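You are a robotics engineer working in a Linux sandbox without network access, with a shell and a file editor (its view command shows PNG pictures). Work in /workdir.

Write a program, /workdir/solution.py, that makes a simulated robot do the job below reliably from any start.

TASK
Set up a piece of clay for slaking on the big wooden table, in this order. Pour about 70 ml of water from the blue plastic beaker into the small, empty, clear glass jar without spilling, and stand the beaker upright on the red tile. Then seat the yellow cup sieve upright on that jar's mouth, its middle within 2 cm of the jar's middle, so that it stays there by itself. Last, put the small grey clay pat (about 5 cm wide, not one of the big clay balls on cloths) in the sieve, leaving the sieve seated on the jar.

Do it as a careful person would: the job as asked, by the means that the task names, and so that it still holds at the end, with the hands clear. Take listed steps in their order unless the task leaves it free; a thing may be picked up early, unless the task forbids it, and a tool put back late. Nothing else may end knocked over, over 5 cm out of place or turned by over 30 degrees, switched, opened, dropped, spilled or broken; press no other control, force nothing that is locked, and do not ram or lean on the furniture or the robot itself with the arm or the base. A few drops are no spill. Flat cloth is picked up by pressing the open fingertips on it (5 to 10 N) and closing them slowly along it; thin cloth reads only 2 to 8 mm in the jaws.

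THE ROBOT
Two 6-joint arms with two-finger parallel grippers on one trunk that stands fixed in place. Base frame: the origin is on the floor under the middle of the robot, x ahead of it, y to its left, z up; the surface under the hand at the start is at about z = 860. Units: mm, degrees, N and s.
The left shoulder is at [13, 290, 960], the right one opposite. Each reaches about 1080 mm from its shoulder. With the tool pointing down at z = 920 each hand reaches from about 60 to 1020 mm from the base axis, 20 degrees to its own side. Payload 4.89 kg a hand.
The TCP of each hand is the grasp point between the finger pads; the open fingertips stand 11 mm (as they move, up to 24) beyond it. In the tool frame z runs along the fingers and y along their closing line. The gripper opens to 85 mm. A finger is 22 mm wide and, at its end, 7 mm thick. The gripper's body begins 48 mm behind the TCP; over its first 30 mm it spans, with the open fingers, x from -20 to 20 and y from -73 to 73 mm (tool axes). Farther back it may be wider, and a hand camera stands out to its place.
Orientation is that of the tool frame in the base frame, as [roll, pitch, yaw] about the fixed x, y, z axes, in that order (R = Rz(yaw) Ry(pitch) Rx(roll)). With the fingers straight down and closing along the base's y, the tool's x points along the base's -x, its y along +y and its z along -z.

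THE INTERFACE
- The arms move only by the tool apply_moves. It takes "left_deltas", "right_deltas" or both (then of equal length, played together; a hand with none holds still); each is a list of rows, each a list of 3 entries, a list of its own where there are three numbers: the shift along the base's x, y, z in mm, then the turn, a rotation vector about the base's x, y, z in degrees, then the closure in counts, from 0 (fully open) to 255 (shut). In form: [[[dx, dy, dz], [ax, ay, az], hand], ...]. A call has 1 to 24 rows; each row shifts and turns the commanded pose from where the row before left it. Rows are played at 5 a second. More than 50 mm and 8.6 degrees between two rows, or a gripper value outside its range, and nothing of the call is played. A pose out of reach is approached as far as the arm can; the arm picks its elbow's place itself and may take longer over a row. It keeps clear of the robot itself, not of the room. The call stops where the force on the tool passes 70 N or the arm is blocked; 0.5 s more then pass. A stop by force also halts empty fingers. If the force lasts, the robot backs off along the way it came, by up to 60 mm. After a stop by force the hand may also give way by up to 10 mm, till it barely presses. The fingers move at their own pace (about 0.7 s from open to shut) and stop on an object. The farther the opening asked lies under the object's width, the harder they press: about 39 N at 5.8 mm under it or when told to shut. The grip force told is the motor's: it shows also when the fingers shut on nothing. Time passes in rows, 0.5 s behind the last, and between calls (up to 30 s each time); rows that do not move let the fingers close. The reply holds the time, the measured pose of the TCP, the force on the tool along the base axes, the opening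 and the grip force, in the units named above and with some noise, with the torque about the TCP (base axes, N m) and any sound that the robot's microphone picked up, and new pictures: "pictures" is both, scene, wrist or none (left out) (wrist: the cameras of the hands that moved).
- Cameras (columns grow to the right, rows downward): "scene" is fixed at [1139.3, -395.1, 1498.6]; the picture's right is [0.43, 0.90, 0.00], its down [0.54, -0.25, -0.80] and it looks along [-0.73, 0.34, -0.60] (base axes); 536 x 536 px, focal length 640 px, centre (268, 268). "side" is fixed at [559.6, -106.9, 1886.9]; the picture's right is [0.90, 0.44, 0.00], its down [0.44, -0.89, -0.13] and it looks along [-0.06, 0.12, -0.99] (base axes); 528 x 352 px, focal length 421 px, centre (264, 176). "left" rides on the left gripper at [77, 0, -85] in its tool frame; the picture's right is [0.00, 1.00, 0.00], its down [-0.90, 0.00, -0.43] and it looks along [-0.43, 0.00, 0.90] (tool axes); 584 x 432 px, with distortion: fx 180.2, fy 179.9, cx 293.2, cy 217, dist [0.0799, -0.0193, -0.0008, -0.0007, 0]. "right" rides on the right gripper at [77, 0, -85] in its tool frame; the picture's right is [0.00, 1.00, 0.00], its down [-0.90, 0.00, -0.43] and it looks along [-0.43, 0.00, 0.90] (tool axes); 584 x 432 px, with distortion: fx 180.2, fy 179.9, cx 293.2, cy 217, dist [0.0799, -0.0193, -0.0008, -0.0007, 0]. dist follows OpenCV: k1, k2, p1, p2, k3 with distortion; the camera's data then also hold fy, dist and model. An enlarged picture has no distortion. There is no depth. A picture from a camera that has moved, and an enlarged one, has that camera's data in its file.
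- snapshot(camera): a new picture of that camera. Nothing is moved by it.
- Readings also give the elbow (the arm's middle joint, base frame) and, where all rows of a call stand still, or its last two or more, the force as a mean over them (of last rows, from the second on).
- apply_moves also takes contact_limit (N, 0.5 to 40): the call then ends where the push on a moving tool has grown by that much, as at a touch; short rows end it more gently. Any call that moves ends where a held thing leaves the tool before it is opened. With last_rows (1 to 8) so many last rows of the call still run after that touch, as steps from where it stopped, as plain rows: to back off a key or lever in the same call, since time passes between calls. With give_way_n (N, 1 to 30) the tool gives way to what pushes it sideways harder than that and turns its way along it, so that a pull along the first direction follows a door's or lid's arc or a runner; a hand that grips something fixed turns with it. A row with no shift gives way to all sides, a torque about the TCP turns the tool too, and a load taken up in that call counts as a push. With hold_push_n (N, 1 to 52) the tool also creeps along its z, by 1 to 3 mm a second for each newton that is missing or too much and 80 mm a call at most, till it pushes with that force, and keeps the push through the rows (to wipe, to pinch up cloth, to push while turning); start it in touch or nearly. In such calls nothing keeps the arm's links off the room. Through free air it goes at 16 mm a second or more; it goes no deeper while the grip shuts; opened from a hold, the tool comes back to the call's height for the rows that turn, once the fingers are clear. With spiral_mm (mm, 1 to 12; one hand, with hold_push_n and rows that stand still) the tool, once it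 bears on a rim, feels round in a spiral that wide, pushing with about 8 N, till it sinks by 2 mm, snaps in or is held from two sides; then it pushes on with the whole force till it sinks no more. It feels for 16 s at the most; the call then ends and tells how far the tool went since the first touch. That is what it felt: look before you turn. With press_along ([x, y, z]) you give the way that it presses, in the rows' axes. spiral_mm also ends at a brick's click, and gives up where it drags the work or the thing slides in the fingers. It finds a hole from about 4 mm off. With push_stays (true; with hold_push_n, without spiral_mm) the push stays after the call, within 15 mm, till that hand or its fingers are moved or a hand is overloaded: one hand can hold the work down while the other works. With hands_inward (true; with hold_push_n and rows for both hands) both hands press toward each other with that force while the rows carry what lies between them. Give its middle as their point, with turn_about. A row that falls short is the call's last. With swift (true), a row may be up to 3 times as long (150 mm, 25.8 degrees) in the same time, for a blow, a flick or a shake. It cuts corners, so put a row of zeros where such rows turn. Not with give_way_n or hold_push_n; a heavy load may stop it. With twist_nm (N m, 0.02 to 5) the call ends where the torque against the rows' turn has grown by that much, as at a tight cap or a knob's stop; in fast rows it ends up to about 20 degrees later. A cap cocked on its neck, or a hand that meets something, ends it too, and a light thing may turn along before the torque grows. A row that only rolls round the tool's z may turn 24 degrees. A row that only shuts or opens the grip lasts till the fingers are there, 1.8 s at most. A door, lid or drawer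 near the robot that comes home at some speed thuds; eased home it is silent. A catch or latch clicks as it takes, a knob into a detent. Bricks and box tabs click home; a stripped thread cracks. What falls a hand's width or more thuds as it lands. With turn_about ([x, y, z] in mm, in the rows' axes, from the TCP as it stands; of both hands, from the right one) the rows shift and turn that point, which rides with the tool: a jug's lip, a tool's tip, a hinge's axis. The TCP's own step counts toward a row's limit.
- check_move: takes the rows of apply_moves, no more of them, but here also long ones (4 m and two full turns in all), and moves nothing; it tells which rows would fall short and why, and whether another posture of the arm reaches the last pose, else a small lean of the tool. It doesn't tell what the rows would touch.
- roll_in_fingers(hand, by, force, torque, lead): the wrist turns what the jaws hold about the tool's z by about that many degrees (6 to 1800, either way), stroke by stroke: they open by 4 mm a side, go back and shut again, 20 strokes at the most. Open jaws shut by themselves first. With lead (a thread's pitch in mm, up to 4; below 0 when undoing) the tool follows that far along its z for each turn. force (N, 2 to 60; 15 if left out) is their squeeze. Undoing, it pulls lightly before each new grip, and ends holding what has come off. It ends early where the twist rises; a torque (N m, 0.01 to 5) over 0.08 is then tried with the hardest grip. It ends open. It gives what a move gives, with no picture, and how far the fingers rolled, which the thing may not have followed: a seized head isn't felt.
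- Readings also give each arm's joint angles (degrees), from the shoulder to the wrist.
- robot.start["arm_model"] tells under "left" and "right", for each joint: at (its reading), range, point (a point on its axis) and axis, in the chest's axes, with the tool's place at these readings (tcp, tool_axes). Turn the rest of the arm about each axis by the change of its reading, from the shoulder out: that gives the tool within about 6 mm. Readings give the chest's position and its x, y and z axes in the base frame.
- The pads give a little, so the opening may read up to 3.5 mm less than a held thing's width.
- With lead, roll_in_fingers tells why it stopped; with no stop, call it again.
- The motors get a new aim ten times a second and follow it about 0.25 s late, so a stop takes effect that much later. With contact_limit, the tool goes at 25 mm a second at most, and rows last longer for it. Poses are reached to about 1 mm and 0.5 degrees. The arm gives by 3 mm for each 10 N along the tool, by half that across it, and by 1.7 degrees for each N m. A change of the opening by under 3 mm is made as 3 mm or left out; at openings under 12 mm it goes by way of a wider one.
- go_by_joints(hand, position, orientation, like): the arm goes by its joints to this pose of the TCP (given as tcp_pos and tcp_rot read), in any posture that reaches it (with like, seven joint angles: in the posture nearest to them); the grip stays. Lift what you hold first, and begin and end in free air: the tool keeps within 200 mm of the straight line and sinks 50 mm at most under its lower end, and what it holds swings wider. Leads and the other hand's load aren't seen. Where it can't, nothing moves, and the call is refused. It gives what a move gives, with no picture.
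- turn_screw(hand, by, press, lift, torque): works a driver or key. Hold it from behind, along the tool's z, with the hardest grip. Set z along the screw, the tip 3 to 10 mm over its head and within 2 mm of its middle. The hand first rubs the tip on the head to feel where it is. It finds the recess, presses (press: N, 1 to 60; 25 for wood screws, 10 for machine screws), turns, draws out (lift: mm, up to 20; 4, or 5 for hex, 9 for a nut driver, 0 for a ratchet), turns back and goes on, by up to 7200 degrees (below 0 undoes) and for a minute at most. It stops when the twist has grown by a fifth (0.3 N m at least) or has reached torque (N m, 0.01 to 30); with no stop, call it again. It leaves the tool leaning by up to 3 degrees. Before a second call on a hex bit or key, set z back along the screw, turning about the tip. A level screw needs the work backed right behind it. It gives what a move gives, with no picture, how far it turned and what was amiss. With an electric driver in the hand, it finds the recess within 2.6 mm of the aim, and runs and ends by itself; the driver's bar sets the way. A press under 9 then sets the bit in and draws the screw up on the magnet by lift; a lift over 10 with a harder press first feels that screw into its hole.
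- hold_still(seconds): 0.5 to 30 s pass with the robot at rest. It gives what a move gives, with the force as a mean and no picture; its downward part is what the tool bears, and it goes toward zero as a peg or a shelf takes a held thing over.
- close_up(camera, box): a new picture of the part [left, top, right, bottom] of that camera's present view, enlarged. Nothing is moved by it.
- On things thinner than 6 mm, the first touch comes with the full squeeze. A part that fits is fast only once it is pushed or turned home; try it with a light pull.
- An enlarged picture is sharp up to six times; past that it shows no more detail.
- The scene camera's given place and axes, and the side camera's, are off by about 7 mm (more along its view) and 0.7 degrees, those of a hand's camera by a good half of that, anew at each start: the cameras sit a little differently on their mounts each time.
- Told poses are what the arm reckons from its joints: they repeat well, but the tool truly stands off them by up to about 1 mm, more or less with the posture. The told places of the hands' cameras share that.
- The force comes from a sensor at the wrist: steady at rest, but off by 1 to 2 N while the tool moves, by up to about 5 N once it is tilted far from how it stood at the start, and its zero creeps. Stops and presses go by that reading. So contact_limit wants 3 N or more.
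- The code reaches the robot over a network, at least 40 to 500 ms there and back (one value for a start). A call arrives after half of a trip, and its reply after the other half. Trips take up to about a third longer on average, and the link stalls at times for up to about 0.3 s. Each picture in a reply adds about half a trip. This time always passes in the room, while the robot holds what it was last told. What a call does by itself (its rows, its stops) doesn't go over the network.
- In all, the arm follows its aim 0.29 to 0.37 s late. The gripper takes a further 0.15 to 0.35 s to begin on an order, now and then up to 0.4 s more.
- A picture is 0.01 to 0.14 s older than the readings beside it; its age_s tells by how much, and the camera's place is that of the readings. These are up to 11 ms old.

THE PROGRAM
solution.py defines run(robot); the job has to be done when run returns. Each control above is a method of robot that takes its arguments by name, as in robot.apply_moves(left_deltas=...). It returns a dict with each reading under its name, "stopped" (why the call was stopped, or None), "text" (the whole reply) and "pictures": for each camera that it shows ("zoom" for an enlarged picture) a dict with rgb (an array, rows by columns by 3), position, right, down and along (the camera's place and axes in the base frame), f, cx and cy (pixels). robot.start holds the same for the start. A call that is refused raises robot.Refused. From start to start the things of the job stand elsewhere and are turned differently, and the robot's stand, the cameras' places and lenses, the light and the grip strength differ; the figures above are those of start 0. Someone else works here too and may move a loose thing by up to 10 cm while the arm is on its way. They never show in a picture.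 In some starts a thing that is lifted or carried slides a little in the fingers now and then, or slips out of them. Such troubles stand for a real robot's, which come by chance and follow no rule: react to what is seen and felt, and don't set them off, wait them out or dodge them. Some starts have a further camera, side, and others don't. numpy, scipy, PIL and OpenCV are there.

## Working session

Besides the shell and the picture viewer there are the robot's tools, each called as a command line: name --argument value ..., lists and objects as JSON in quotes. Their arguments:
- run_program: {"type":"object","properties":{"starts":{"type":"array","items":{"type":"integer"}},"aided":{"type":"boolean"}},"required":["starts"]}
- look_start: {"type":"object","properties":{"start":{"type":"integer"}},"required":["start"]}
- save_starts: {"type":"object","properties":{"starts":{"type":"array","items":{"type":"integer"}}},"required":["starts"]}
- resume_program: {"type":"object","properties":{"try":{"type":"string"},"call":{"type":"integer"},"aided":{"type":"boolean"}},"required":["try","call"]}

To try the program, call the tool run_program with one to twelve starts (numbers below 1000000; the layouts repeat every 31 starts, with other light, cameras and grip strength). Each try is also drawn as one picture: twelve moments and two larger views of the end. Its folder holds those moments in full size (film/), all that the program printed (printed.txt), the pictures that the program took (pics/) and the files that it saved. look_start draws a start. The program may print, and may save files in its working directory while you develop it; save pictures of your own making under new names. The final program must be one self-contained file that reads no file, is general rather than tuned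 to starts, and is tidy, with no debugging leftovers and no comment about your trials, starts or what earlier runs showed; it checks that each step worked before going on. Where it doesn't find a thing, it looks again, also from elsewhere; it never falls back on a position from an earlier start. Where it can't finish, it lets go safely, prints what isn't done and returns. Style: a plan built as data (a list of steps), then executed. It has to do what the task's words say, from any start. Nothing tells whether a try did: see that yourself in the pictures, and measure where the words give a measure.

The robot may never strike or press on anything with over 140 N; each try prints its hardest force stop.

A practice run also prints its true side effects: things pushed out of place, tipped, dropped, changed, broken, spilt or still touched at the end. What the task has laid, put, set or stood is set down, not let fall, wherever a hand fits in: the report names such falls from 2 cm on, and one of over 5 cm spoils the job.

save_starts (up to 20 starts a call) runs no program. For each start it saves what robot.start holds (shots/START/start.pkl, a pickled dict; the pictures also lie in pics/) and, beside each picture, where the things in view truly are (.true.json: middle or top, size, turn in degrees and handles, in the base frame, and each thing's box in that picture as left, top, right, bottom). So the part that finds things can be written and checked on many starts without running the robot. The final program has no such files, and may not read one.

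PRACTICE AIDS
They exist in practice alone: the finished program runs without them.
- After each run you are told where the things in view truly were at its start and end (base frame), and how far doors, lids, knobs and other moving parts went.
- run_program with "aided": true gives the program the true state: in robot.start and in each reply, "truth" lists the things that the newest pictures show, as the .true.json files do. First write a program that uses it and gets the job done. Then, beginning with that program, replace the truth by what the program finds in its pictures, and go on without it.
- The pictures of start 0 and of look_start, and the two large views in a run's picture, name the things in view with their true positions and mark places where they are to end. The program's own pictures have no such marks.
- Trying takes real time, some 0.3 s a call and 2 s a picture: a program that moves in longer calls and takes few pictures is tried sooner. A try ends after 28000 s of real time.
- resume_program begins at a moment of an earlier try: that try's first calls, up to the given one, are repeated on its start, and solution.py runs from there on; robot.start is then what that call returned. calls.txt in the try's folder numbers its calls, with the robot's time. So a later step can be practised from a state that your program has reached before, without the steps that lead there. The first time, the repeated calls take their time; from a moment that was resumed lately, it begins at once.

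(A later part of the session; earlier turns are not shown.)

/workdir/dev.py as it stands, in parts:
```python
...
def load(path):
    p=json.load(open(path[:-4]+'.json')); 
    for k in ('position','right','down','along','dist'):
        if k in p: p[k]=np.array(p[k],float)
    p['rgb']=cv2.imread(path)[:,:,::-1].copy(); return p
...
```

```bash
cd /workdir && cat src/c_arm.py src/d_room.py src/e_hand.py
```

```text
# ------------------------------------------------------------------------------------ arms and motion

TOOL_DOWN = np.diag([1.0, -1.0, -1.0])
COLUMN = np.array([[-70.0, 0.0, z, 45.0] for z in range(860, 1500, 50)])
HAND_BALLS = np.array([[0, 0, -88, 36], [0, 0, -120, 40], [0, 0, -160, 42], [0, 0, -200, 42], [0, 0, -242, 45],
                       [0, 0, -275, 42], [77, 0, -90, 25], [-42, 0, -92, 24]], float)


def tool_axes(poses):
    poses = np.asarray(poses, float)
    zero = np.zeros_like(poses[..., 3])
    heading = turn(np.stack([zero, zero, poses[..., 3]], -1))
    return heading @ turn(np.stack([poses[..., 4], poses[..., 5], zero], -1)) @ TOOL_DOWN


def shifted(pose, shift):
    return np.r_[pose[:3] + shift, pose[3:]]


def line(*poses):
    """A finely sampled path through the poses."""
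    path = [poses[0]]
    for a, b in zip(poses, poses[1:]):
        count = math.ceil(max(np.linalg.norm((b - a)[:3]) / 20, np.linalg.norm((b - a)[3:]) / 5, 1))
        path.extend(np.linspace(a, b, count + 1)[1:])


def finger_balls(gap):
    rows = [(gap / 2 + 4, 2, 13), (gap / 2 + 6, -18, 14), (gap / 2 + 18, -40, 16), (gap / 4 + 38, -66, 17)]
    return np.array([[0, side * y, z, r] for y, z, r in rows for side in (1, -1)], float)


class Arm:
    """Closed-form kinematics of one arm in its elbow-up posture, with its links as balls."""

    def __init__(self, start, name):
        model = start["arm_model"][name]
        point, axis = np.array(model["point"]), np.array(model["axis"])
        self.name = name
        self.side = axis[0][2]
        self.base = point[0] + start["chest position"]
        self.ranges = np.array(model["range"])[[1, 3, 4, 6]] + [[4, -4], [10, -8], [6, -6], [6, -6]]
        self.upper = np.linalg.norm(np.cross(point[3] - point[1], axis[1]))
        self.fore = np.linalg.norm(point[4] - point[3])
        self.offset = (point[5] - point[0]) @ axis[1]
        link = (point[6] - point[5]) @ axis[5]
        self.link = abs(link)
        self.tool = np.linalg.norm(model["tcp"] - point[5] - link * axis[5])

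    def solve(self, position, axes):
        """For many tool poses: whether each is in reach, the plane's bearing, the last joint, the links' balls."""
        x, z = axes[:, :, 0], axes[:, :, 2]
        wrist = position - self.tool * z
        out = wrist - self.base
        span = np.hypot(out[:, 0], out[:, 1])
        plane = np.arctan2(out[:, 1], out[:, 0]) - np.arcsin(np.clip(self.offset / span, -1, 1))
        ahead = np.c_[np.cos(plane), np.sin(plane), 0 * plane]
        across = np.cross(UP, ahead)
        link = unit(np.cross(z, across))
        knee = wrist - self.link * link
        end = knee - self.offset * across
        r, h = dot(end - self.base, ahead), (end - self.base)[:, 2]
        bend = np.arccos(np.clip((r * r + h * h - self.upper ** 2 - self.fore ** 2) / (2 * self.upper * self.fore), -1, 1))
        lift = np.arctan2(r, h) - np.arctan2(self.fore * np.sin(bend), self.upper + self.fore * np.cos(bend))
        flex = lift + bend + np.pi / 2 - np.arctan2(dot(link, ahead), link[:, 2])
        twist = np.arctan2(dot(np.cross(x, link), z), -dot(link, x))
        joints = np.degrees(np.c_[lift, bend, flex, twist])
        reached = np.all((joints > self.ranges[:, 0]) & (joints < self.ranges[:, 1]), axis=1)
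        reached &= (span > abs(self.offset) + 90) & (abs(dot(z, across)) < 0.93) & (abs(plane) < 1.6)
        elbow = self.base + self.upper * (ahead * np.sin(lift)[:, None] + UP * np.cos(lift)[:, None])

        def balls(a, b, count, radius):
            centres = np.linspace(a, b, count, axis=1)
            return np.dstack([centres, np.full(centres.shape[:2], radius)])

        shoulder = self.base + 0 * elbow
        upper = np.hstack([balls(shoulder - 80 * UP, shoulder, 2, 70), balls(shoulder, elbow, 8, 60)
                           + np.c_[self.offset * across, 0 * span][:, None]])
        wrists = np.hstack([balls(wrist - 50 * link, knee - 35 * link, 3, 44),
                            balls(knee, end - 25 * self.side * across, 4, 45)])
        return reached, np.degrees(plane), joints[:, 3], upper, balls(elbow, end, 9, 43), wrists

    def pose_of(self, position, axes):
        """The pose vector of a tool frame, its heading unwrapped to the last joint's range."""
        lean = swing(-UP, axes[:, 2])
        x = turn(-lean) @ axes[:, 0]
        heading = math.degrees(math.atan2(x[1], x[0]))
        _, plane, twist, *_ = self.solve(position[None], axes[None])
        heading += 360 * round((plane[0] + 180 - twist[0] - heading) / 360)
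        return np.r_[position, heading, (turn(-heading * UP) @ lean)[:2]]

    def pose(self, position, heading, roll=0.0, pitch=0.0):
        return self.pose_of(np.asarray(position, float), tool_axes([0, 0, 0, heading, roll, pitch]))


def gaps_between(a, b):
    """The least gap between two sets of balls, pose by pose."""
    distance = np.linalg.norm(a[:, :, None, :3] - b[:, None, :, :3], axis=-1)
    return (distance - a[:, :, None, 3] - b[:, None, :, 3]).min(axis=(1, 2))


class Room:
    """What stands on the table: the job's things as cylinders, all else as a hull carved from the views."""

    CELL = 10.0
    CORNER = np.array([190.0, -850.0, TABLE + 10])
    SHAPE = (90, 170, 20)

    def __init__(self):
        self.feet = {}
        self.unseen = np.ones(self.SHAPE, bool)
        self.cells = self.CORNER + self.CELL * np.moveaxis(np.indices(self.SHAPE), 0, -1)
        self.field = None

    def carve(self, view):
        """Cells through which a view shows bare table are empty."""
        self.unseen[self.unseen] = view.sample(view.bare_table(3).astype(np.float32), self.cells[self.unseen]) < 0.9

    def settle(self):
        """Turn the hull into a distance field, leaving out the job's things and what has no support."""
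        solid = self.unseen.copy()
        for name, foot in self.feet.items():
            solid[np.linalg.norm(self.cells[:, :, 0, :2] - foot[:2], axis=-1) < RADIUS[name] + 25] = False
        solid[:, :, 0] = ndimage.binary_opening(solid[:, :, 0], np.ones((2, 2)))
        for k in range(1, self.SHAPE[2]):
            solid[:, :, k] &= ndimage.binary_dilation(solid[:, :, k - 1], iterations=2)
        solid = np.pad(solid, ((0, 0), (0, 0), (0, 15)))
        self.field = ndimage.distance_transform_edt(~solid) * self.CELL - self.CELL / 2

    def gaps(self, balls, ignore=()):
        """The gap between each ball and the nearest thing other than the table."""
        index = (balls[..., :3] - self.CORNER) / self.CELL
        inside = np.clip(index, 0, np.array(self.field.shape) - 1)
        gap = ndimage.map_coordinates(self.field, np.moveaxis(inside, -1, 0), order=1)
        gap = np.hypot(np.maximum(gap, 0), np.linalg.norm(index - inside, axis=-1) * self.CELL)
        for name, foot in self.feet.items():
            if name not in ignore:
                beside = np.linalg.norm(balls[..., :2] - foot[:2], axis=-1) - RADIUS[name]
                above = balls[..., 2] - foot[2] - HEIGHT[name]
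                gap = np.minimum(gap, np.hypot(np.maximum(beside, 0), np.maximum(above, 0)))
        return gap - balls[..., 3]


class Hand:
    """One arm with its camera: plans collision-free paths, plays them and takes pictures."""

    BRISK, CAREFUL, SLOW = (45.0, 8.0), (28.0, 7.0), (8.0, 2.0)

    def __init__(self, robot, name, room):
        self.robot, self.name, self.room = robot, name, room
        self.arm = Arm(robot.start, name)
        self.reply = robot.start
        self.closure = 0
        self.mount = np.zeros(6)
        self.other = None
        self.load = np.zeros((0, 4))

    def reading(self, key):
        return np.array(self.reply[f"{self.name}_{key}"], float)

    @property
    def frame(self):
        return self.reading("tcp_pos"), Rotation.from_euler("xyz", self.reading("tcp_rot"), degrees=True).as_matrix()

    @property
    def pose(self):
        return self.arm.pose_of(*self.frame)

    def balls(self, poses, gap=85.0, load=None):
        position, axes = poses[:, :3], tool_axes(poses)
        reached, _, twist, upper, fore, wrists = self.arm.solve(position, axes)

        def placed(local):
            centres = position[:, None] + local[:, :3] @ axes.transpose(0, 2, 1)
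            return np.dstack([centres, np.broadcast_to(local[:, 3], centres.shape[:2])])

        tips = placed(np.vstack([finger_balls(gap), self.load if load is None else load]))
        return reached.all() and np.all(abs(np.diff(twist)) < 90), upper, fore, np.hstack([wrists, placed(HAND_BALLS)]), tips

    def clearance(self, path, ignore=(), gap=85.0, load=None):
        """The least gap along a path, very negative if it is out of reach; fingers and load may meet `ignore`."""
        reached, upper, fore, body, tips = self.balls(path, gap, load)
        if not reached:
            return -1000.0
        links, front = np.hstack([fore, body]), np.hstack([body, tips])
        other = np.hstack([*self.other.balls(self.other.pose[None])[1:], COLUMN[None]])
        return min(self.room.gaps(links, set(ignore) - {"jar"}).min(), self.room.gaps(tips, ignore).min() + 10,
                   (body[..., 2] - body[..., 3]).min() - TABLE, gaps_between(front, upper).min() - 10,
                   gaps_between(np.hstack([upper, fore, front]), other).min() - 20)

    def route(self, start, goal, **options):
        """The lowest path with room to spare that rises, swings round the arm's base and sinks; and its gap."""
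        best = None, -math.inf
        for rise in (0, 30, 60, 100, 150):
            level = line(start, goal)
            ends = np.array([start, goal])[:, :2] - self.arm.base[:2]
            span = np.linspace(*np.linalg.norm(ends, axis=1), len(level))
            angle = np.linspace(*np.arctan2(ends[:, 1], ends[:, 0]), len(level))
            level[:, :2] = self.arm.base[:2] + span[:, None] * np.c_[np.cos(angle), np.sin(angle)]
            level[:, 2] = np.maximum(level[:, 2], min(start[2], goal[2]) + rise)
            path = line(start, *level, goal)
            gap = self.clearance(path, **options)
            if gap > best[1] + 3:
                best = path, gap
            if gap > 35:
                break
        return best

    def travel(self, goal, pace=None, **options):
        path, gap = self.route(self.pose, goal, **options)
        if gap < min(5.0, self.clearance(self.pose[None], **options) - 2):
            raise Setback(f"the {self.name} arm has no free way")
        self.follow(path, pace or (self.CAREFUL if len(self.load) else self.BRISK))

    def rows(self, path, pace):
        """Calls of at most 24 rows along a path, each easing in and out."""
        turns = Rotation.from_matrix(tool_axes(path))
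        steps = np.maximum(np.linalg.norm(np.diff(path[:, :3], axis=0), axis=1) / pace[0],
                           np.degrees((turns[1:] * turns[:-1].inv()).magnitude()) / pace[1])
        clock = np.r_[0, np.cumsum(steps + 1e-9)]
        calls = math.ceil(clock[-1] / 21)
        count = math.ceil(clock[-1] / calls) + 2
        speed = np.minimum(np.minimum(np.arange(count), np.arange(count)[::-1]) + 1, 3)
        if speed.max() / speed.sum() * clock[-1] / calls > 1:
            speed = np.ones(count)
        for k in range(calls):
            times = (k + np.r_[0, np.cumsum(speed)] / speed.sum()) * clock[-1] / calls
            poses = np.array([np.interp(times, clock, column) for column in path.T]).T
            turns = Rotation.from_matrix(tool_axes(poses))
            yield [[shift.tolist(), rotation.tolist(), self.closure] for shift, rotation in
                   zip(np.diff(poses[:, :3], axis=0), (turns[1:] * turns[:-1].inv()).as_rotvec(degrees=True))]

    def play(self, rows, **options):
        self.reply = self.robot.apply_moves(**{f"{self.name}_deltas": rows}, pictures="none", **options)
        return self.reply["stopped"]

    def follow(self, path, pace):
        for rows in self.rows(path, pace):
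            stopped = self.play(rows)
            if stopped:
                raise Setback(stopped)
        if np.linalg.norm(self.frame[0] - path[-1, :3]) > 8:
            raise Setback(f"the {self.name} hand fell short of its aim")

    def move(self, goal, pace):
        self.follow(line(self.pose, goal), pace)

    def grip(self, gap):
        """Drive the fingers toward an opening and return the one they come to."""
        self.closure = int(np.clip(round(255 * (1 - gap / 85.0)), 0, 255))
        self.play([[[0, 0, 0], [0, 0, 0], self.closure]] * 3)
        return float(self.reading("finger_gap"))

    def rest(self, seconds):
        self.reply = self.robot.hold_still(seconds=seconds)

    def look(self):
        self.rest(0.5)
        return View(self.robot.snapshot(camera=self.name)["pictures"][self.name], self.mount)

    def zoom(self, view, points):
        """An enlarged picture of the part of the present view that holds the points."""
        size = np.array(view.rgb.shape[1::-1], float)
        pixels = np.clip(view.project(points).reshape(-1, 2), 0, size)
        half = size * np.clip(np.max(np.ptp(pixels, axis=0) / size), 1 / 6, 1) / 2
        middle = np.clip((pixels.min(axis=0) + pixels.max(axis=0)) / 2, half, size - half)
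        box = [int(round(edge)) for edge in (*(middle - half), *(middle + half))]
        return View(self.robot.close_up(camera=self.name, box=box)["pictures"]["zoom"], self.mount)
```

```bash
cd /workdir && cat src/x_exp1.py src/x_exp2.py; cat dev.py mont.py tab.py
```

```text
def ring(c,r,z,n=48):
    a=np.linspace(0,2*np.pi,n,endpoint=False)
    return np.c_[c[0]+r*np.cos(a),c[1]+r*np.sin(a),np.full(n,z)]
def truth(robot,reply=None):
    out={}
    for t in robot.start['truth']+(reply or {}).get('truth',[]):
        for k in ('beaker','jar','sieve','pat','tile'):
            if t['name'].split()[-1]==k and (k!='jar' or 'slip' in t['name']): out[k]=np.r_[t['centre'][:2],t['foot_top_z'][0]]
    return out
def scene_zoom(robot,X,rad,cam='scene'):
    v=View(robot.start['pictures'][cam],np.zeros(6)); u=v.project(np.array([X],float))[0]; r=v.focal[0]*rad/np.linalg.norm(X-v.position)
    H,W=v.rgb.shape[:2]
    try: robot.close_up(camera=cam,box=[int(max(0,u[0]-r)),int(max(0,u[1]-r)),int(min(W,u[0]+r)),int(min(H,u[1]+r))])
    except Exception as e: print(e)
def pour_pose(arm,jar,az,th,grip_t):
    R0=tool_axes([0,0,0,az,0,-50]); d=bearing(az)
    lip_t=grip_t+R0.T@(100*UP+38.5*d)
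    t=math.radians(th)
    h=min(100*math.cos(t)+5*math.sin(t), 30/math.tan(max(t-.05,.01)))+12
    L=jar+(58+h)*UP-12*d
    R=turn(np.cross(UP,d)*th)@R0
    return arm.pose_of(L-R@lip_t,R)
def run(robot):
    import time,pickle
    room=Room(); L=Hand(robot,'left',room); H=Hand(robot,'right',room); L.other=H; H.other=L
    for h in (L,H): room.carve(View(robot.start['pictures'][h.name],h.mount))
    room.settle()
    L.travel(L.arm.pose([468,610,1230],200))
    views=[View(robot.start['pictures']['right'],H.mount)]
    for p in ([470,-470,1230,180],[600,-130,1180,270],[380,-30,1200,180],[600,20,1150,90]):
        H.travel(H.arm.pose(p[:3],p[3])); views.append(H.look()); print(H.pose.round(1),H.reading('joint angles'))
    t=time.time(); H.mount,n=mount_error(views); print(H.mount.round(2),n,time.time()-t)
    for v in views: room.carve(v)
    room.feet=truth(robot); room.settle(); np.save('field.npy',room.field)
    b=room.feet['beaker']; jar=room.feet['jar']
    def grasp(az):
        g=H.arm.pose(b+55*UP,az,0,-50); g=shifted(g,-4*tool_axes(g)[:,2])
        pre=shifted(g,-60*bearing(az)); return line(shifted(pre,100*UP),pre,g,shifted(g,90*UP)),pre,g
    sc={az:H.clearance(grasp(az)[0],ignore=['beaker']) for az in range(0,360,15)}; print({k:round(v) for k,v in sc.items()})
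    az=max(sc,key=lambda a:min(sc[a],35)-abs(a-90)/100)
    path,pre,g=grasp(az)
    H.travel(path[0]); v=H.look(); H.zoom(v,ring(b,60,950))
    H.move(pre,H.CAREFUL); v=H.look(); H.zoom(v,ring(b,55,950))
    H.move(g,H.SLOW); v=H.look(); H.zoom(v,ring(b,50,950)); print('at grasp',H.pose.round(1),g.round(1),truth(robot,H.reply)['beaker'],b)
    scene_zoom(robot,b+60*UP,110)
    H.rest(2); f0=H.reading('mean force')
    print('gap',H.grip(0),H.reading('grasp_force'),H.reading('ft_force'),H.reply['stopped']); v=H.look(); H.zoom(v,ring(b,50,950))
    print(H.reading('finger_gap'),truth(robot,H.reply)['beaker'])
    grip_t=tool_axes(g).T@(b-g[:3])
    H.move(shifted(g,90*UP),H.CAREFUL); H.rest(2); print('weight',H.reading('mean force')-f0)
    del room.feet['beaker']
    def see():
        v=H.look(); p,R=H.frame; top=p+R@grip_t+R@tool_axes([0,0,0,0,0,-50]).T@(95*UP)
        H.zoom(v,top+np.r_[np.eye(3),-np.eye(3)]*48)
    see()
    def pp(az,a,b_): return np.array([pour_pose(H.arm,jar,az,t,grip_t) for t in np.linspace(a,b_,max(2,int(abs(a-b_)/2)))])
    sc={az:H.clearance(pp(az,0,85),ignore=['jar']) for az in range(0,360,15)}; print({k:round(v) for k,v in sc.items()})
    az=max(sc,key=lambda a:min(sc[a],35)-abs(a-80)/100)
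    H.travel(pp(az,0,1)[0],H.CAREFUL)
    def weigh(tag):
        H.rest(1); H.rest(2); print(tag,H.reply['clock'],H.reading('mean force'),[t for t in H.reply['truth'] if 'beaker' in t['name']][:1] if tag=='up' else '', H.reply['text'].split('clock')[0])
    weigh('up'); see()
    for th in (52,58,62,66,70,74):
        H.follow(pp(az,0,40),H.CAREFUL); weigh(40)
        H.follow(pp(az,40,th),(8,1.5))
        see(); scene_zoom(robot,jar+70*UP,90)
        H.rest(3); see()
        H.follow(pp(az,th,40),(8,3)); weigh(40); 
        H.follow(pp(az,40,0),H.CAREFUL); weigh(('up',th)); see()

import time,pickle
def scene_zoom(robot,X,rad,cam='scene'):
    v=View(START['pictures'][cam],np.zeros(6)); u=v.project(np.array([X],float))[0]; r=v.focal[0]*rad/np.linalg.norm(X-v.position)
    H,W=v.rgb.shape[:2]
    try: robot.close_up(camera=cam,box=[int(max(0,u[0]-r)),int(max(0,u[1]-r)),int(min(W,u[0]+r)),int(min(H,u[1]+r))])
    except Exception as e: print(e)
def pour_pose(arm,jar,az,th,foot_t,R0,past,clear):
    d=bearing(az)
    lip_t=foot_t+R0.T@(100*UP+38.5*d)
    t=math.radians(th)
    h=min(100*math.cos(t)+5*math.sin(t), (36.5+past)/math.tan(max(t-.05,.01)))+clear
    L=jar+(58+h)*UP+past*d
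    R=turn(np.cross(UP,d)*th)@R0
    return arm.pose_of(L-R@lip_t,R)
def run(robot):
    global START
    START=pickle.load(open('/workdir/shots/1/start.pkl','rb'))
    class Fake: start=START
    room=Room(); H=Hand(Fake,'right',room); H.robot=robot; H.reply=robot.start; H.closure=255
    H.mount=np.array([-4.17,-2.15,6.77,0.43,0.27,0.39])
    jar=np.array([806,-65,860.]); az=90
    def see(place):
        v=H.look(); z=H.zoom(v,placed(ring(52,100),place)); val,sh,_=gauge(z,place); print(val.round(2),np.round(sh,2),round(volume_at(val[5]),1)); return val
    val=see(np.array([805,-109,931,0,0.])); V0=volume_at(val[5])
    p,R=H.frame; R0=turn([-val[3],-val[4],0])@R; foot_t=R.T@(val[:3]-p)
    ths=np.arange(30,88,.1); kept=np.array([volume_kept(t) for t in ths])
    on=np.interp(-V0,-kept,ths); end=np.interp(-(V0-70-HOLD),-kept,ths); print('onset',on,'end',end)
    def pp(a,b): return np.array([pour_pose(H.arm,jar,az,t,foot_t,R0,PAST,CLEAR) for t in np.linspace(a,b,max(2,int(abs(a-b))))])
    H.move(pp(0,1)[0],H.CAREFUL)
    H.follow(pp(0,on-14),H.CAREFUL); t0=time.time()
    H.follow(pp(on-14,end),(20,RATE)); print(H.reply['clock'],time.time()-t0)
    for k in range(SHOTS): scene_zoom(robot,jar+60*UP,90)
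    H.follow(pp(end,on-14),(30,7)); print(H.reply['clock'],time.time()-t0)
    H.follow(pp(on-14,0),H.CAREFUL); print(H.reply['clock'],time.time()-t0)
    p,R=H.frame; val=see(np.r_[p+R@foot_t,0,0]); print('poured',V0-volume_at(val[5]),'left - kept',volume_at(val[5])-volume_kept(end))
    H.move(shifted(H.pose,[0,-130,40]),H.CAREFUL); scene_zoom(robot,jar+[0,-30,20],110); scene_zoom(robot,jar+[0,-30,20],110,'side');print(time.time()-t0)
PAST,CLEAR,RATE,HOLD,SHOTS=4,7,3,8,4
import numpy as np, cv2, json, glob
from scipy import optimize, ndimage
def load(path):
    p=json.load(open(path[:-4]+'.json')); 
    for k in ('position','right','down','along','dist'):
        if k in p: p[k]=np.array(p[k],float)
    p['rgb']=cv2.imread(path)[:,:,::-1].copy(); return p
def proj(p,X):
    d=np.asarray(X,float)-p['position']; z=d@p['along']; x=d@p['right']/z; y=d@p['down']/z
    if 'dist' in p:
        k1,k2,p1,p2,k3=p['dist']; q=x*x+y*y; k=1+q*(k1+q*(k2+q*k3))
        x,y=x*k+2*p1*x*y+p2*(q+2*x*x),y*k+p1*(q+2*y*y)+2*p2*x*y
    return np.stack([p['cx']+p['f']*x,p['cy']+p.get('fy',p['f'])*y],-1)
def circ(c,r,z,n=180):
    a=np.linspace(0,2*np.pi,n,endpoint=False)
    return np.c_[c[0]+r*np.cos(a),c[1]+r*np.sin(a),np.full(n,z)]
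def overlay(p,c,rz,s=2,off=(0,0)):
    im=cv2.resize(p['rgb'][:,:,::-1],None,fx=s,fy=s,interpolation=cv2.INTER_CUBIC)
    for r,z in rz:
        for u in proj(p,circ(c,r,860+z,120)): cv2.circle(im,(int((u[0]+off[0])*s),int((u[1]+off[1])*s)),1,(0,0,255),-1)
    return im
import sys,cv2,numpy as np
def mont(files,out,cols,scale=1.0,labels=None):
    ims=[f if isinstance(f,np.ndarray) else cv2.imread(f) for f in files]
    ims=[cv2.resize(i,None,fx=scale,fy=scale,interpolation=cv2.INTER_AREA if scale<1 else cv2.INTER_CUBIC) for i in ims]
    h=max(i.shape[0] for i in ims); w=max(i.shape[1] for i in ims)
    rows=(len(ims)+cols-1)//cols
    M=np.zeros((rows*h,cols*w,3),np.uint8)
    for k,i in enumerate(ims):
        r,c=divmod(k,cols); M[r*h:r*h+i.shape[0],c*w:c*w+i.shape[1]]=i
        lab=labels[k] if labels else (files[k][-28:] if isinstance(files[k],str) else str(k))
        cv2.putText(M,str(lab),(c*w+3,r*h+14),cv2.FONT_HERSHEY_SIMPLEX,0.45,(0,0,0),3)
        cv2.putText(M,str(lab),(c*w+3,r*h+14),cv2.FONT_HERSHEY_SIMPLEX,0.45,(255,255,255),1)
    cv2.imwrite(out,M)
if __name__=='__main__':
    mont(sys.argv[4:],sys.argv[1],int(sys.argv[2]),float(sys.argv[3]))
import json,glob,pickle,os,numpy as np
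for s in sorted(map(int,os.listdir('shots'))):
    th={}
    for f in glob.glob(f'shots/{s}/pics/*.true.json'):
        for t in json.load(open(f))['things']: th[t['name']]=t
    st=pickle.load(open(f'shots/{s}/start.pkl','rb'))
    print(s,list(st['pictures']),np.round(st['left_tcp_pos']),np.round(st['right_tcp_pos']), st['left_tcp_rot'],st['right_tcp_rot'])
    for n,t in th.items():
        if 'size' in t: print('    ',n,t['centre'],t['size'],t['yaw'],t['foot_top_z'])
```

View /workdir/start0/pics/000_scene.png

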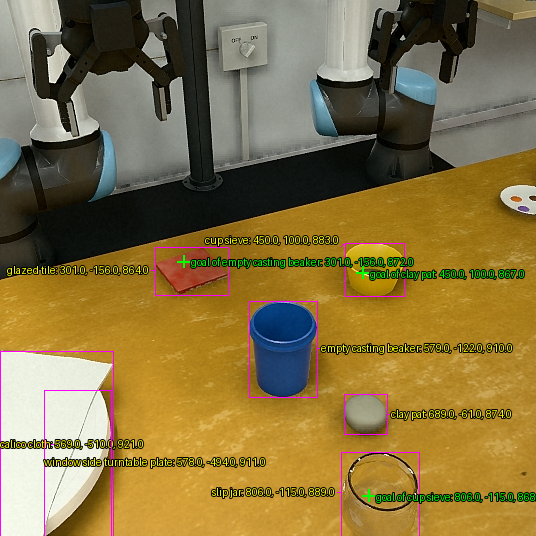

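```bash
cd /workdir && ls runs/* runs/005_start1/pics | head -150; cat runs/005_start1/printed.txt | head -40; python3 - <<'E'
import pickle,glob,json,os,numpy as np
for s in range(40):
    th={}
    for f in glob.glob(f'shots/{s}/pics/*.true.json'):
        for t in json.load(open(f))['things']: th[t['name']]=t
    st=pickle.load(open(f'shots/{s}/start.pkl','rb'))
    g=lambda n: tuple(int(x) for x in th[n]['centre'][:2]) if n in th else None
    print(s,'side' in st['pictures'],'L',np.round(st['left_tcp_pos']).astype(int),'R',np.round(st['right_tcp_pos']).astype(int),'bk',g('empty casting beaker'),'jar',g('slip jar'),'tile',g('glazed tile'),'sv',g('cup sieve'),'pat',g('clay pat'))
E
```

```text
runs/003_start1:
calls.txt
film
film.png
pics
printed.txt
solution.py

runs/004_start1:
calls.txt
creep.npy
film
film.png
pics
printed.txt
solution.py

runs/005_start1:
calls.txt
field.npy
film
film.png
pics
printed.txt
solution.py

runs/005_start1/pics:
000_left.json
000_left.png
000_right.json
000_right.png
000_scene.json
000_scene.png
000_side.json
000_side.png
005_right.json
005_right.png
009_right.json
009_right.png
013_right.json
013_right.png
017_right.json
017_right.png
021_right.json
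021_right.png
022_zoom.json
022_zoom.png
026_right.json
026_right.png
027_zoom.json
027_zoom.png
031_right.json
031_right.png
032_zoom.json
032_zoom.png
033_zoom.json
033_zoom.png
038_right.json
038_right.png
039_zoom.json
039_zoom.png
044_right.json
044_right.png
045_zoom.json
045_zoom.png
052_right.json
052_right.png
053_zoom.json
053_zoom.png
061_right.json
061_right.png
062_zoom.json
062_zoom.png
063_zoom.json
063_zoom.png
067_right.json
067_right.png
068_zoom.json
068_zoom.png
079_right.json
079_right.png
080_zoom.json
080_zoom.png
088_right.json
088_right.png
089_zoom.json
089_zoom.png
090_zoom.json
090_zoom.png
094_right.json
094_right.png
095_zoom.json
095_zoom.png
105_right.json
105_right.png
106_zoom.json
106_zoom.png
114_right.json
114_right.png
115_zoom.json
115_zoom.png
116_zoom.json
116_zoom.png
119_right.json
119_right.png
121_zoom.json
121_zoom.png
130_right.json
130_right.png
131_zoom.json
131_zoom.png
139_right.json
139_right.png
140_zoom.json
140_zoom.png
141_zoom.json
141_zoom.png
144_right.json
144_right.png
145_zoom.json
145_zoom.png
155_right.json
155_right.png
156_zoom.json
156_zoom.png
163_right.json
163_right.png
164_zoom.json
164_zoom.png
165_zoom.json
165_zoom.png
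168_right.json
168_right.png
169_zoom.json
169_zoom.png
179_right.json
179_right.png
180_zoom.json
180_zoom.png
188_right.json
188_right.png
189_zoom.json
189_zoom.png
190_zoom.json
190_zoom.png
193_right.json
193_right.png
194_zoom.json
194_zoom.png
203_right.json
[ 470.1 -469.6 1229.5  179.9   -0.     0. ] [-25.8 -12.1   0.   88.   75.8  90.  -25.7]
[ 6.002e+02 -1.302e+02  1.181e+03  2.700e+02 -0.000e+00  2.000e-01] [ 15.5  14.9   0.   67.4  82.4  89.8 -74.5]
[ 3.7980e+02 -3.0100e+01  1.1995e+03  1.8030e+02  2.0000e-01 -4.0000e-01] [35.2  0.   0.  81.6 81.2 89.9 34.9]
[ 6.0030e+02  2.0100e+01  1.1506e+03  8.9800e+01 -1.0000e-01  4.0000e-01] [ 28.2  27.5   0.   54.3  81.8  90.4 118.4]
[-4.17 -2.15  6.77  0.43  0.27  0.39] 1686 1.4993443489074707
{0: -45, 15: -1000, 30: -1000, 45: -1000, 60: -1000, 75: -45, 90: -27, 105: -28, 120: -14, 135: 26, 150: 32, 165: 46, 180: 61, 195: 61, 210: 61, 225: 61, 240: 61, 255: 54, 270: 59, 285: 32, 300: -9, 315: -36, 330: -41, 345: -45}
at grasp [ 4.022e+02 -1.183e+02  9.167e+02  1.649e+02  3.000e-01 -5.000e+01] [ 402.  -118.8  917.6  165.    -0.   -50. ] [ 393. -116.  860.] [ 399. -118.  860.]
gap 74.2 36.8 [ 1.  -2.   0.8] None
74.2 [ 393. -116.  860.]
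weight [-0.75  0.17 -1.98]
{0: -1000, 15: -1000, 30: -1000, 45: -1000, 60: -1000, 75: -1000, 90: 60, 105: 60, 120: -1000, 135: -1000, 150: -1000, 165: -1000, 180: -1000, 195: -1000, 210: -1000, 225: -1000, 240: -1000, 255: -1000, 270: -1000, 285: -1000, 300: 60, 315: 60, 330: -1000, 345: -1000}
up 67.4 [-0.91 -0.43 -2.05] [{'name': 'empty casting beaker', 'centre': [805.0, -109.0, 981.0], 'size': [80.0, 80.0, 100.0], 'yaw': 138.0, 'tilt': 1, 'foot_top_z': [931.0, 1031.0]}] 
40 77.0 [-0.69 -0.37 -0.99]  
40 96.2 [-0.5   0.14 -1.46]  
('up', 52) 103.3 [-0.19 -1.15 -1.56]  
40 113.4 [-0.18 -0.09 -1.05]  
40 133.8 [-0.03  0.04 -1.08]  
('up', 58) 141.0 [-0.39 -0.91 -1.29]  
40 150.5 [-0.47  0.05 -0.84]  
40 171.4 [-0.13 -0.35 -1.08]  
('up', 62) 178.7 [-0.22 -0.81 -1.11]  
40 188.3 [-0.16 -0.08 -1.04]  
40 210.1 [ 0.05 -0.33 -0.89]  
('up', 66) 217.3 [-0.39 -0.85 -1.59]  
40 226.8 [-0.1   0.23 -1.27]  
40 249.6 [ 0.11  0.05 -0.94]  
('up', 70) 256.8 [ 0.11 -1.05 -1.38]  
40 266.3 [ 0.21 -0.25 -0.76]  
40 291.2 [ 0.34  0.16 -0.94]  
('up', 74) 298.4 [ 0.03 -0.64 -0.79]  
0 True L [ 455  132 1191] R [ 490 -272 1226] bk (579, -122) jar (806, -115) tile (301, -156) sv (450, 100) pat (689, -61)
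1 True L [ 484  283 1190] R [ 465  -95 1182] bk (399, -118) jar (806, -65) tile (291, 97) sv (450, 150) pat (633, 146)
2 True L [ 512  229 1175] R [ 448 -155 1247] bk (561, -106) jar (806, -115) tile (384, -110) sv (450, 100) pat (563, 114)
3 True L [ 495  263 1232] R [ 527 -190 1189] bk (494, -132) jar (806, -65) tile (231, 27) sv (450, 150) pat (699, 107)
4 True L [ 504  244 1206] R [ 586 -259 1164] bk (604, -108) jar (806, -115) tile (335, 131) sv (450, 100) pat (545, -1)
5 True L [ 522  282 1226] R [ 449 -153 1210] bk (659, -215) jar (806, -115) tile (257, 77) sv (450, 100) pat (707, 117)
6 True L [ 507  240 1218] R [ 463 -104 1208] bk (586, 5) jar (806, -115) tile (290, 158) sv (450, 100) pat (713, 174)
7 True L [ 469  307 1190] R [ 528 -189 1159] bk (600, -118) jar (806, -15) tile (273, 1) sv (450, 200) pat (557, 161)
8 True L [ 465  312 1227] R [ 461 -109 1205] bk (509, -148) jar (806, -15) tile (322, 194) sv (450, 200) pat (437, 19)
9 True L [ 504  246 1226] R [ 452 -144 1202] bk (545, -104) jar (806, -15) tile (394, -123) sv (450, 200) pat (582, 43)
10 True L [ 476  296 1246] R [ 451 -145 1235] bk (367, -173) jar (806, -15) tile (396, -45) sv (450, 200) pat (602, 77)
11 True L [ 540  152 1154] R [ 473 -301 1189] bk (607, -214) jar (806, -115) tile (259, -170) sv (450, 100) pat (843, -28)
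12 True L [ 455  135 1205] R [ 496 -263 1168] bk (511, -224) jar (806, -115) tile (251, -142) sv (450, 100) pat (582, 209)
13 True L [ 513  225 1182] R [ 430 -200 1255] bk (345, -202) jar (806, -115) tile (304, 124) sv (450, 100) pat (810, 25)
14 True L [ 421  219 1258] R [ 430 -199 1245] bk (306, 44) jar (806, -115) tile (327, 178) sv (450, 100) pat (653, -173)
15 True L [ 529  311 1176] R [ 528 -190 1178] bk (684, -41) jar (806, -15) tile (279, -135) sv (450, 200) pat (546, 37)
16 True L [ 434  193 1235] R [ 518 -216 1166] bk (313, -196) jar (806, -115) tile (278, 145) sv (450, 100) pat (425, -31)
17 True L [ 491  268 1186] R [ 517 -216 1174] bk (561, -176) jar (806, -65) tile (234, -188) sv (450, 150) pat (568, 206)
18 True L [ 512  227 1169] R [ 448 -153 1239] bk (531, -81) jar (806, -115) tile (326, 60) sv (450, 100) pat (578, 15)
19 True L [ 495  265 1180] R [ 505 -243 1156] bk (620, -133) jar (806, -115) tile (476, -94) sv (450, 100) pat (658, 199)
20 True L [ 514  223 1213] R [ 586 -358 1152] bk (473, -65) jar (806, -165) tile (240, 65) sv (450, 50) pat (640, -144)
21 True L [ 518  215 1194] R [ 512 -228 1190] bk (566, -63) jar (806, -115) tile (254, -199) sv (450, 100) pat (717, 163)
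22 True L [ 436  186 1227] R [ 446 -163 1238] bk (312, 48) jar (806, -65) tile (563, -31) sv (450, 150) pat (724, 63)
23 True L [ 544  136 1154] R [ 426 -208 1240] bk (268, -115) jar (806, -115) tile (494, -32) sv (450, 100) pat (613, -191)
24 True L [ 375  100 1246] R [ 517 -216 1166] bk (497, -127) jar (806, -115) tile (333, -150) sv (450, 100) pat (652, -101)
25 True L [ 434  190 1256] R [ 488 -276 1171] bk (655, -198) jar (806, -115) tile (252, -99) sv (450, 100) pat (659, 6)
26 True L [ 517  217 1177] R [ 434 -193 1243] bk (425, -214) jar (805, -165) tile (257, 11) sv (450, 50) pat (774, 2)
27 True L [ 559  289 1161] R [ 446 -163 1217] bk (682, -133) jar (806, -15) tile (299, -78) sv (450, 200) pat (429, -44)
28 True L [ 556  339 1155] R [ 535 -169 1164] bk (438, 80) jar (806, -15) tile (320, -139) sv (450, 200) pat (691, 74)
29 True L [ 515  220 1206] R [ 529 -184 1192] bk (672, -215) jar (806, -115) tile (255, 37) sv (450, 100) pat (785, 173)
30 True L [ 499  256 1222] R [ 533 -173 1181] bk (264, -176) jar (806, -15) tile (500, -22) sv (450, 200) pat (664, 19)
31 True L [ 516  219 1180] R [ 505 -244 1222] bk (579, -122) jar (806, -115) tile (301, -156) sv (450, 100) pat (689, -61)
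32 True L [ 510  232 1197] R [ 452 -146 1211] bk (399, -118) jar (806, -65) tile (291, 97) sv (450, 150) pat (633, 146)
33 True L [ 514  223 1170] R [ 442 -173 1244] bk (561, -106) jar (806, -115) tile (384, -110) sv (450, 100) pat (563, 114)
34 True L [ 474  298 1205] R [ 373 -107 1254] bk (494, -132) jar (806, -65) tile (231, 27) sv (450, 150) pat (699, 107)
35 True L [ 440  177 1216] R [ 370 -116 1246] bk (604, -108) jar (806, -115) tile (335, 131) sv (450, 100) pat (545, -1)
36 True L [ 514  223 1210] R [ 503 -246 1238] bk (659, -215) jar (806, -115) tile (257, 77) sv (450, 100) pat (707, 117)
37 True L [ 499  254 1192] R [ 454 -136 1228] bk (586, 5) jar (806, -115) tile (290, 158) sv (450, 100) pat (713, 174)
38 True L [ 481  288 1196] R [ 374 -103 1256] bk (600, -118) jar (806, -15) tile (273, 1) sv (450, 200) pat (557, 161)
39 True L [ 552  376 1184] R [ 463 -103 1194] bk (509, -148) jar (806, -15) tile (322, 194) sv (450, 200) pat (437, 19)
```

```bash
cd /workdir && P=runs/005_start1/pics && python3 mont.py v/a.png 3 1 $P/000_right.png $P/005_right.png $P/009_right.png $P/013_right.png $P/017_right.png $P/021_right.png
```

```text
(no output)
```

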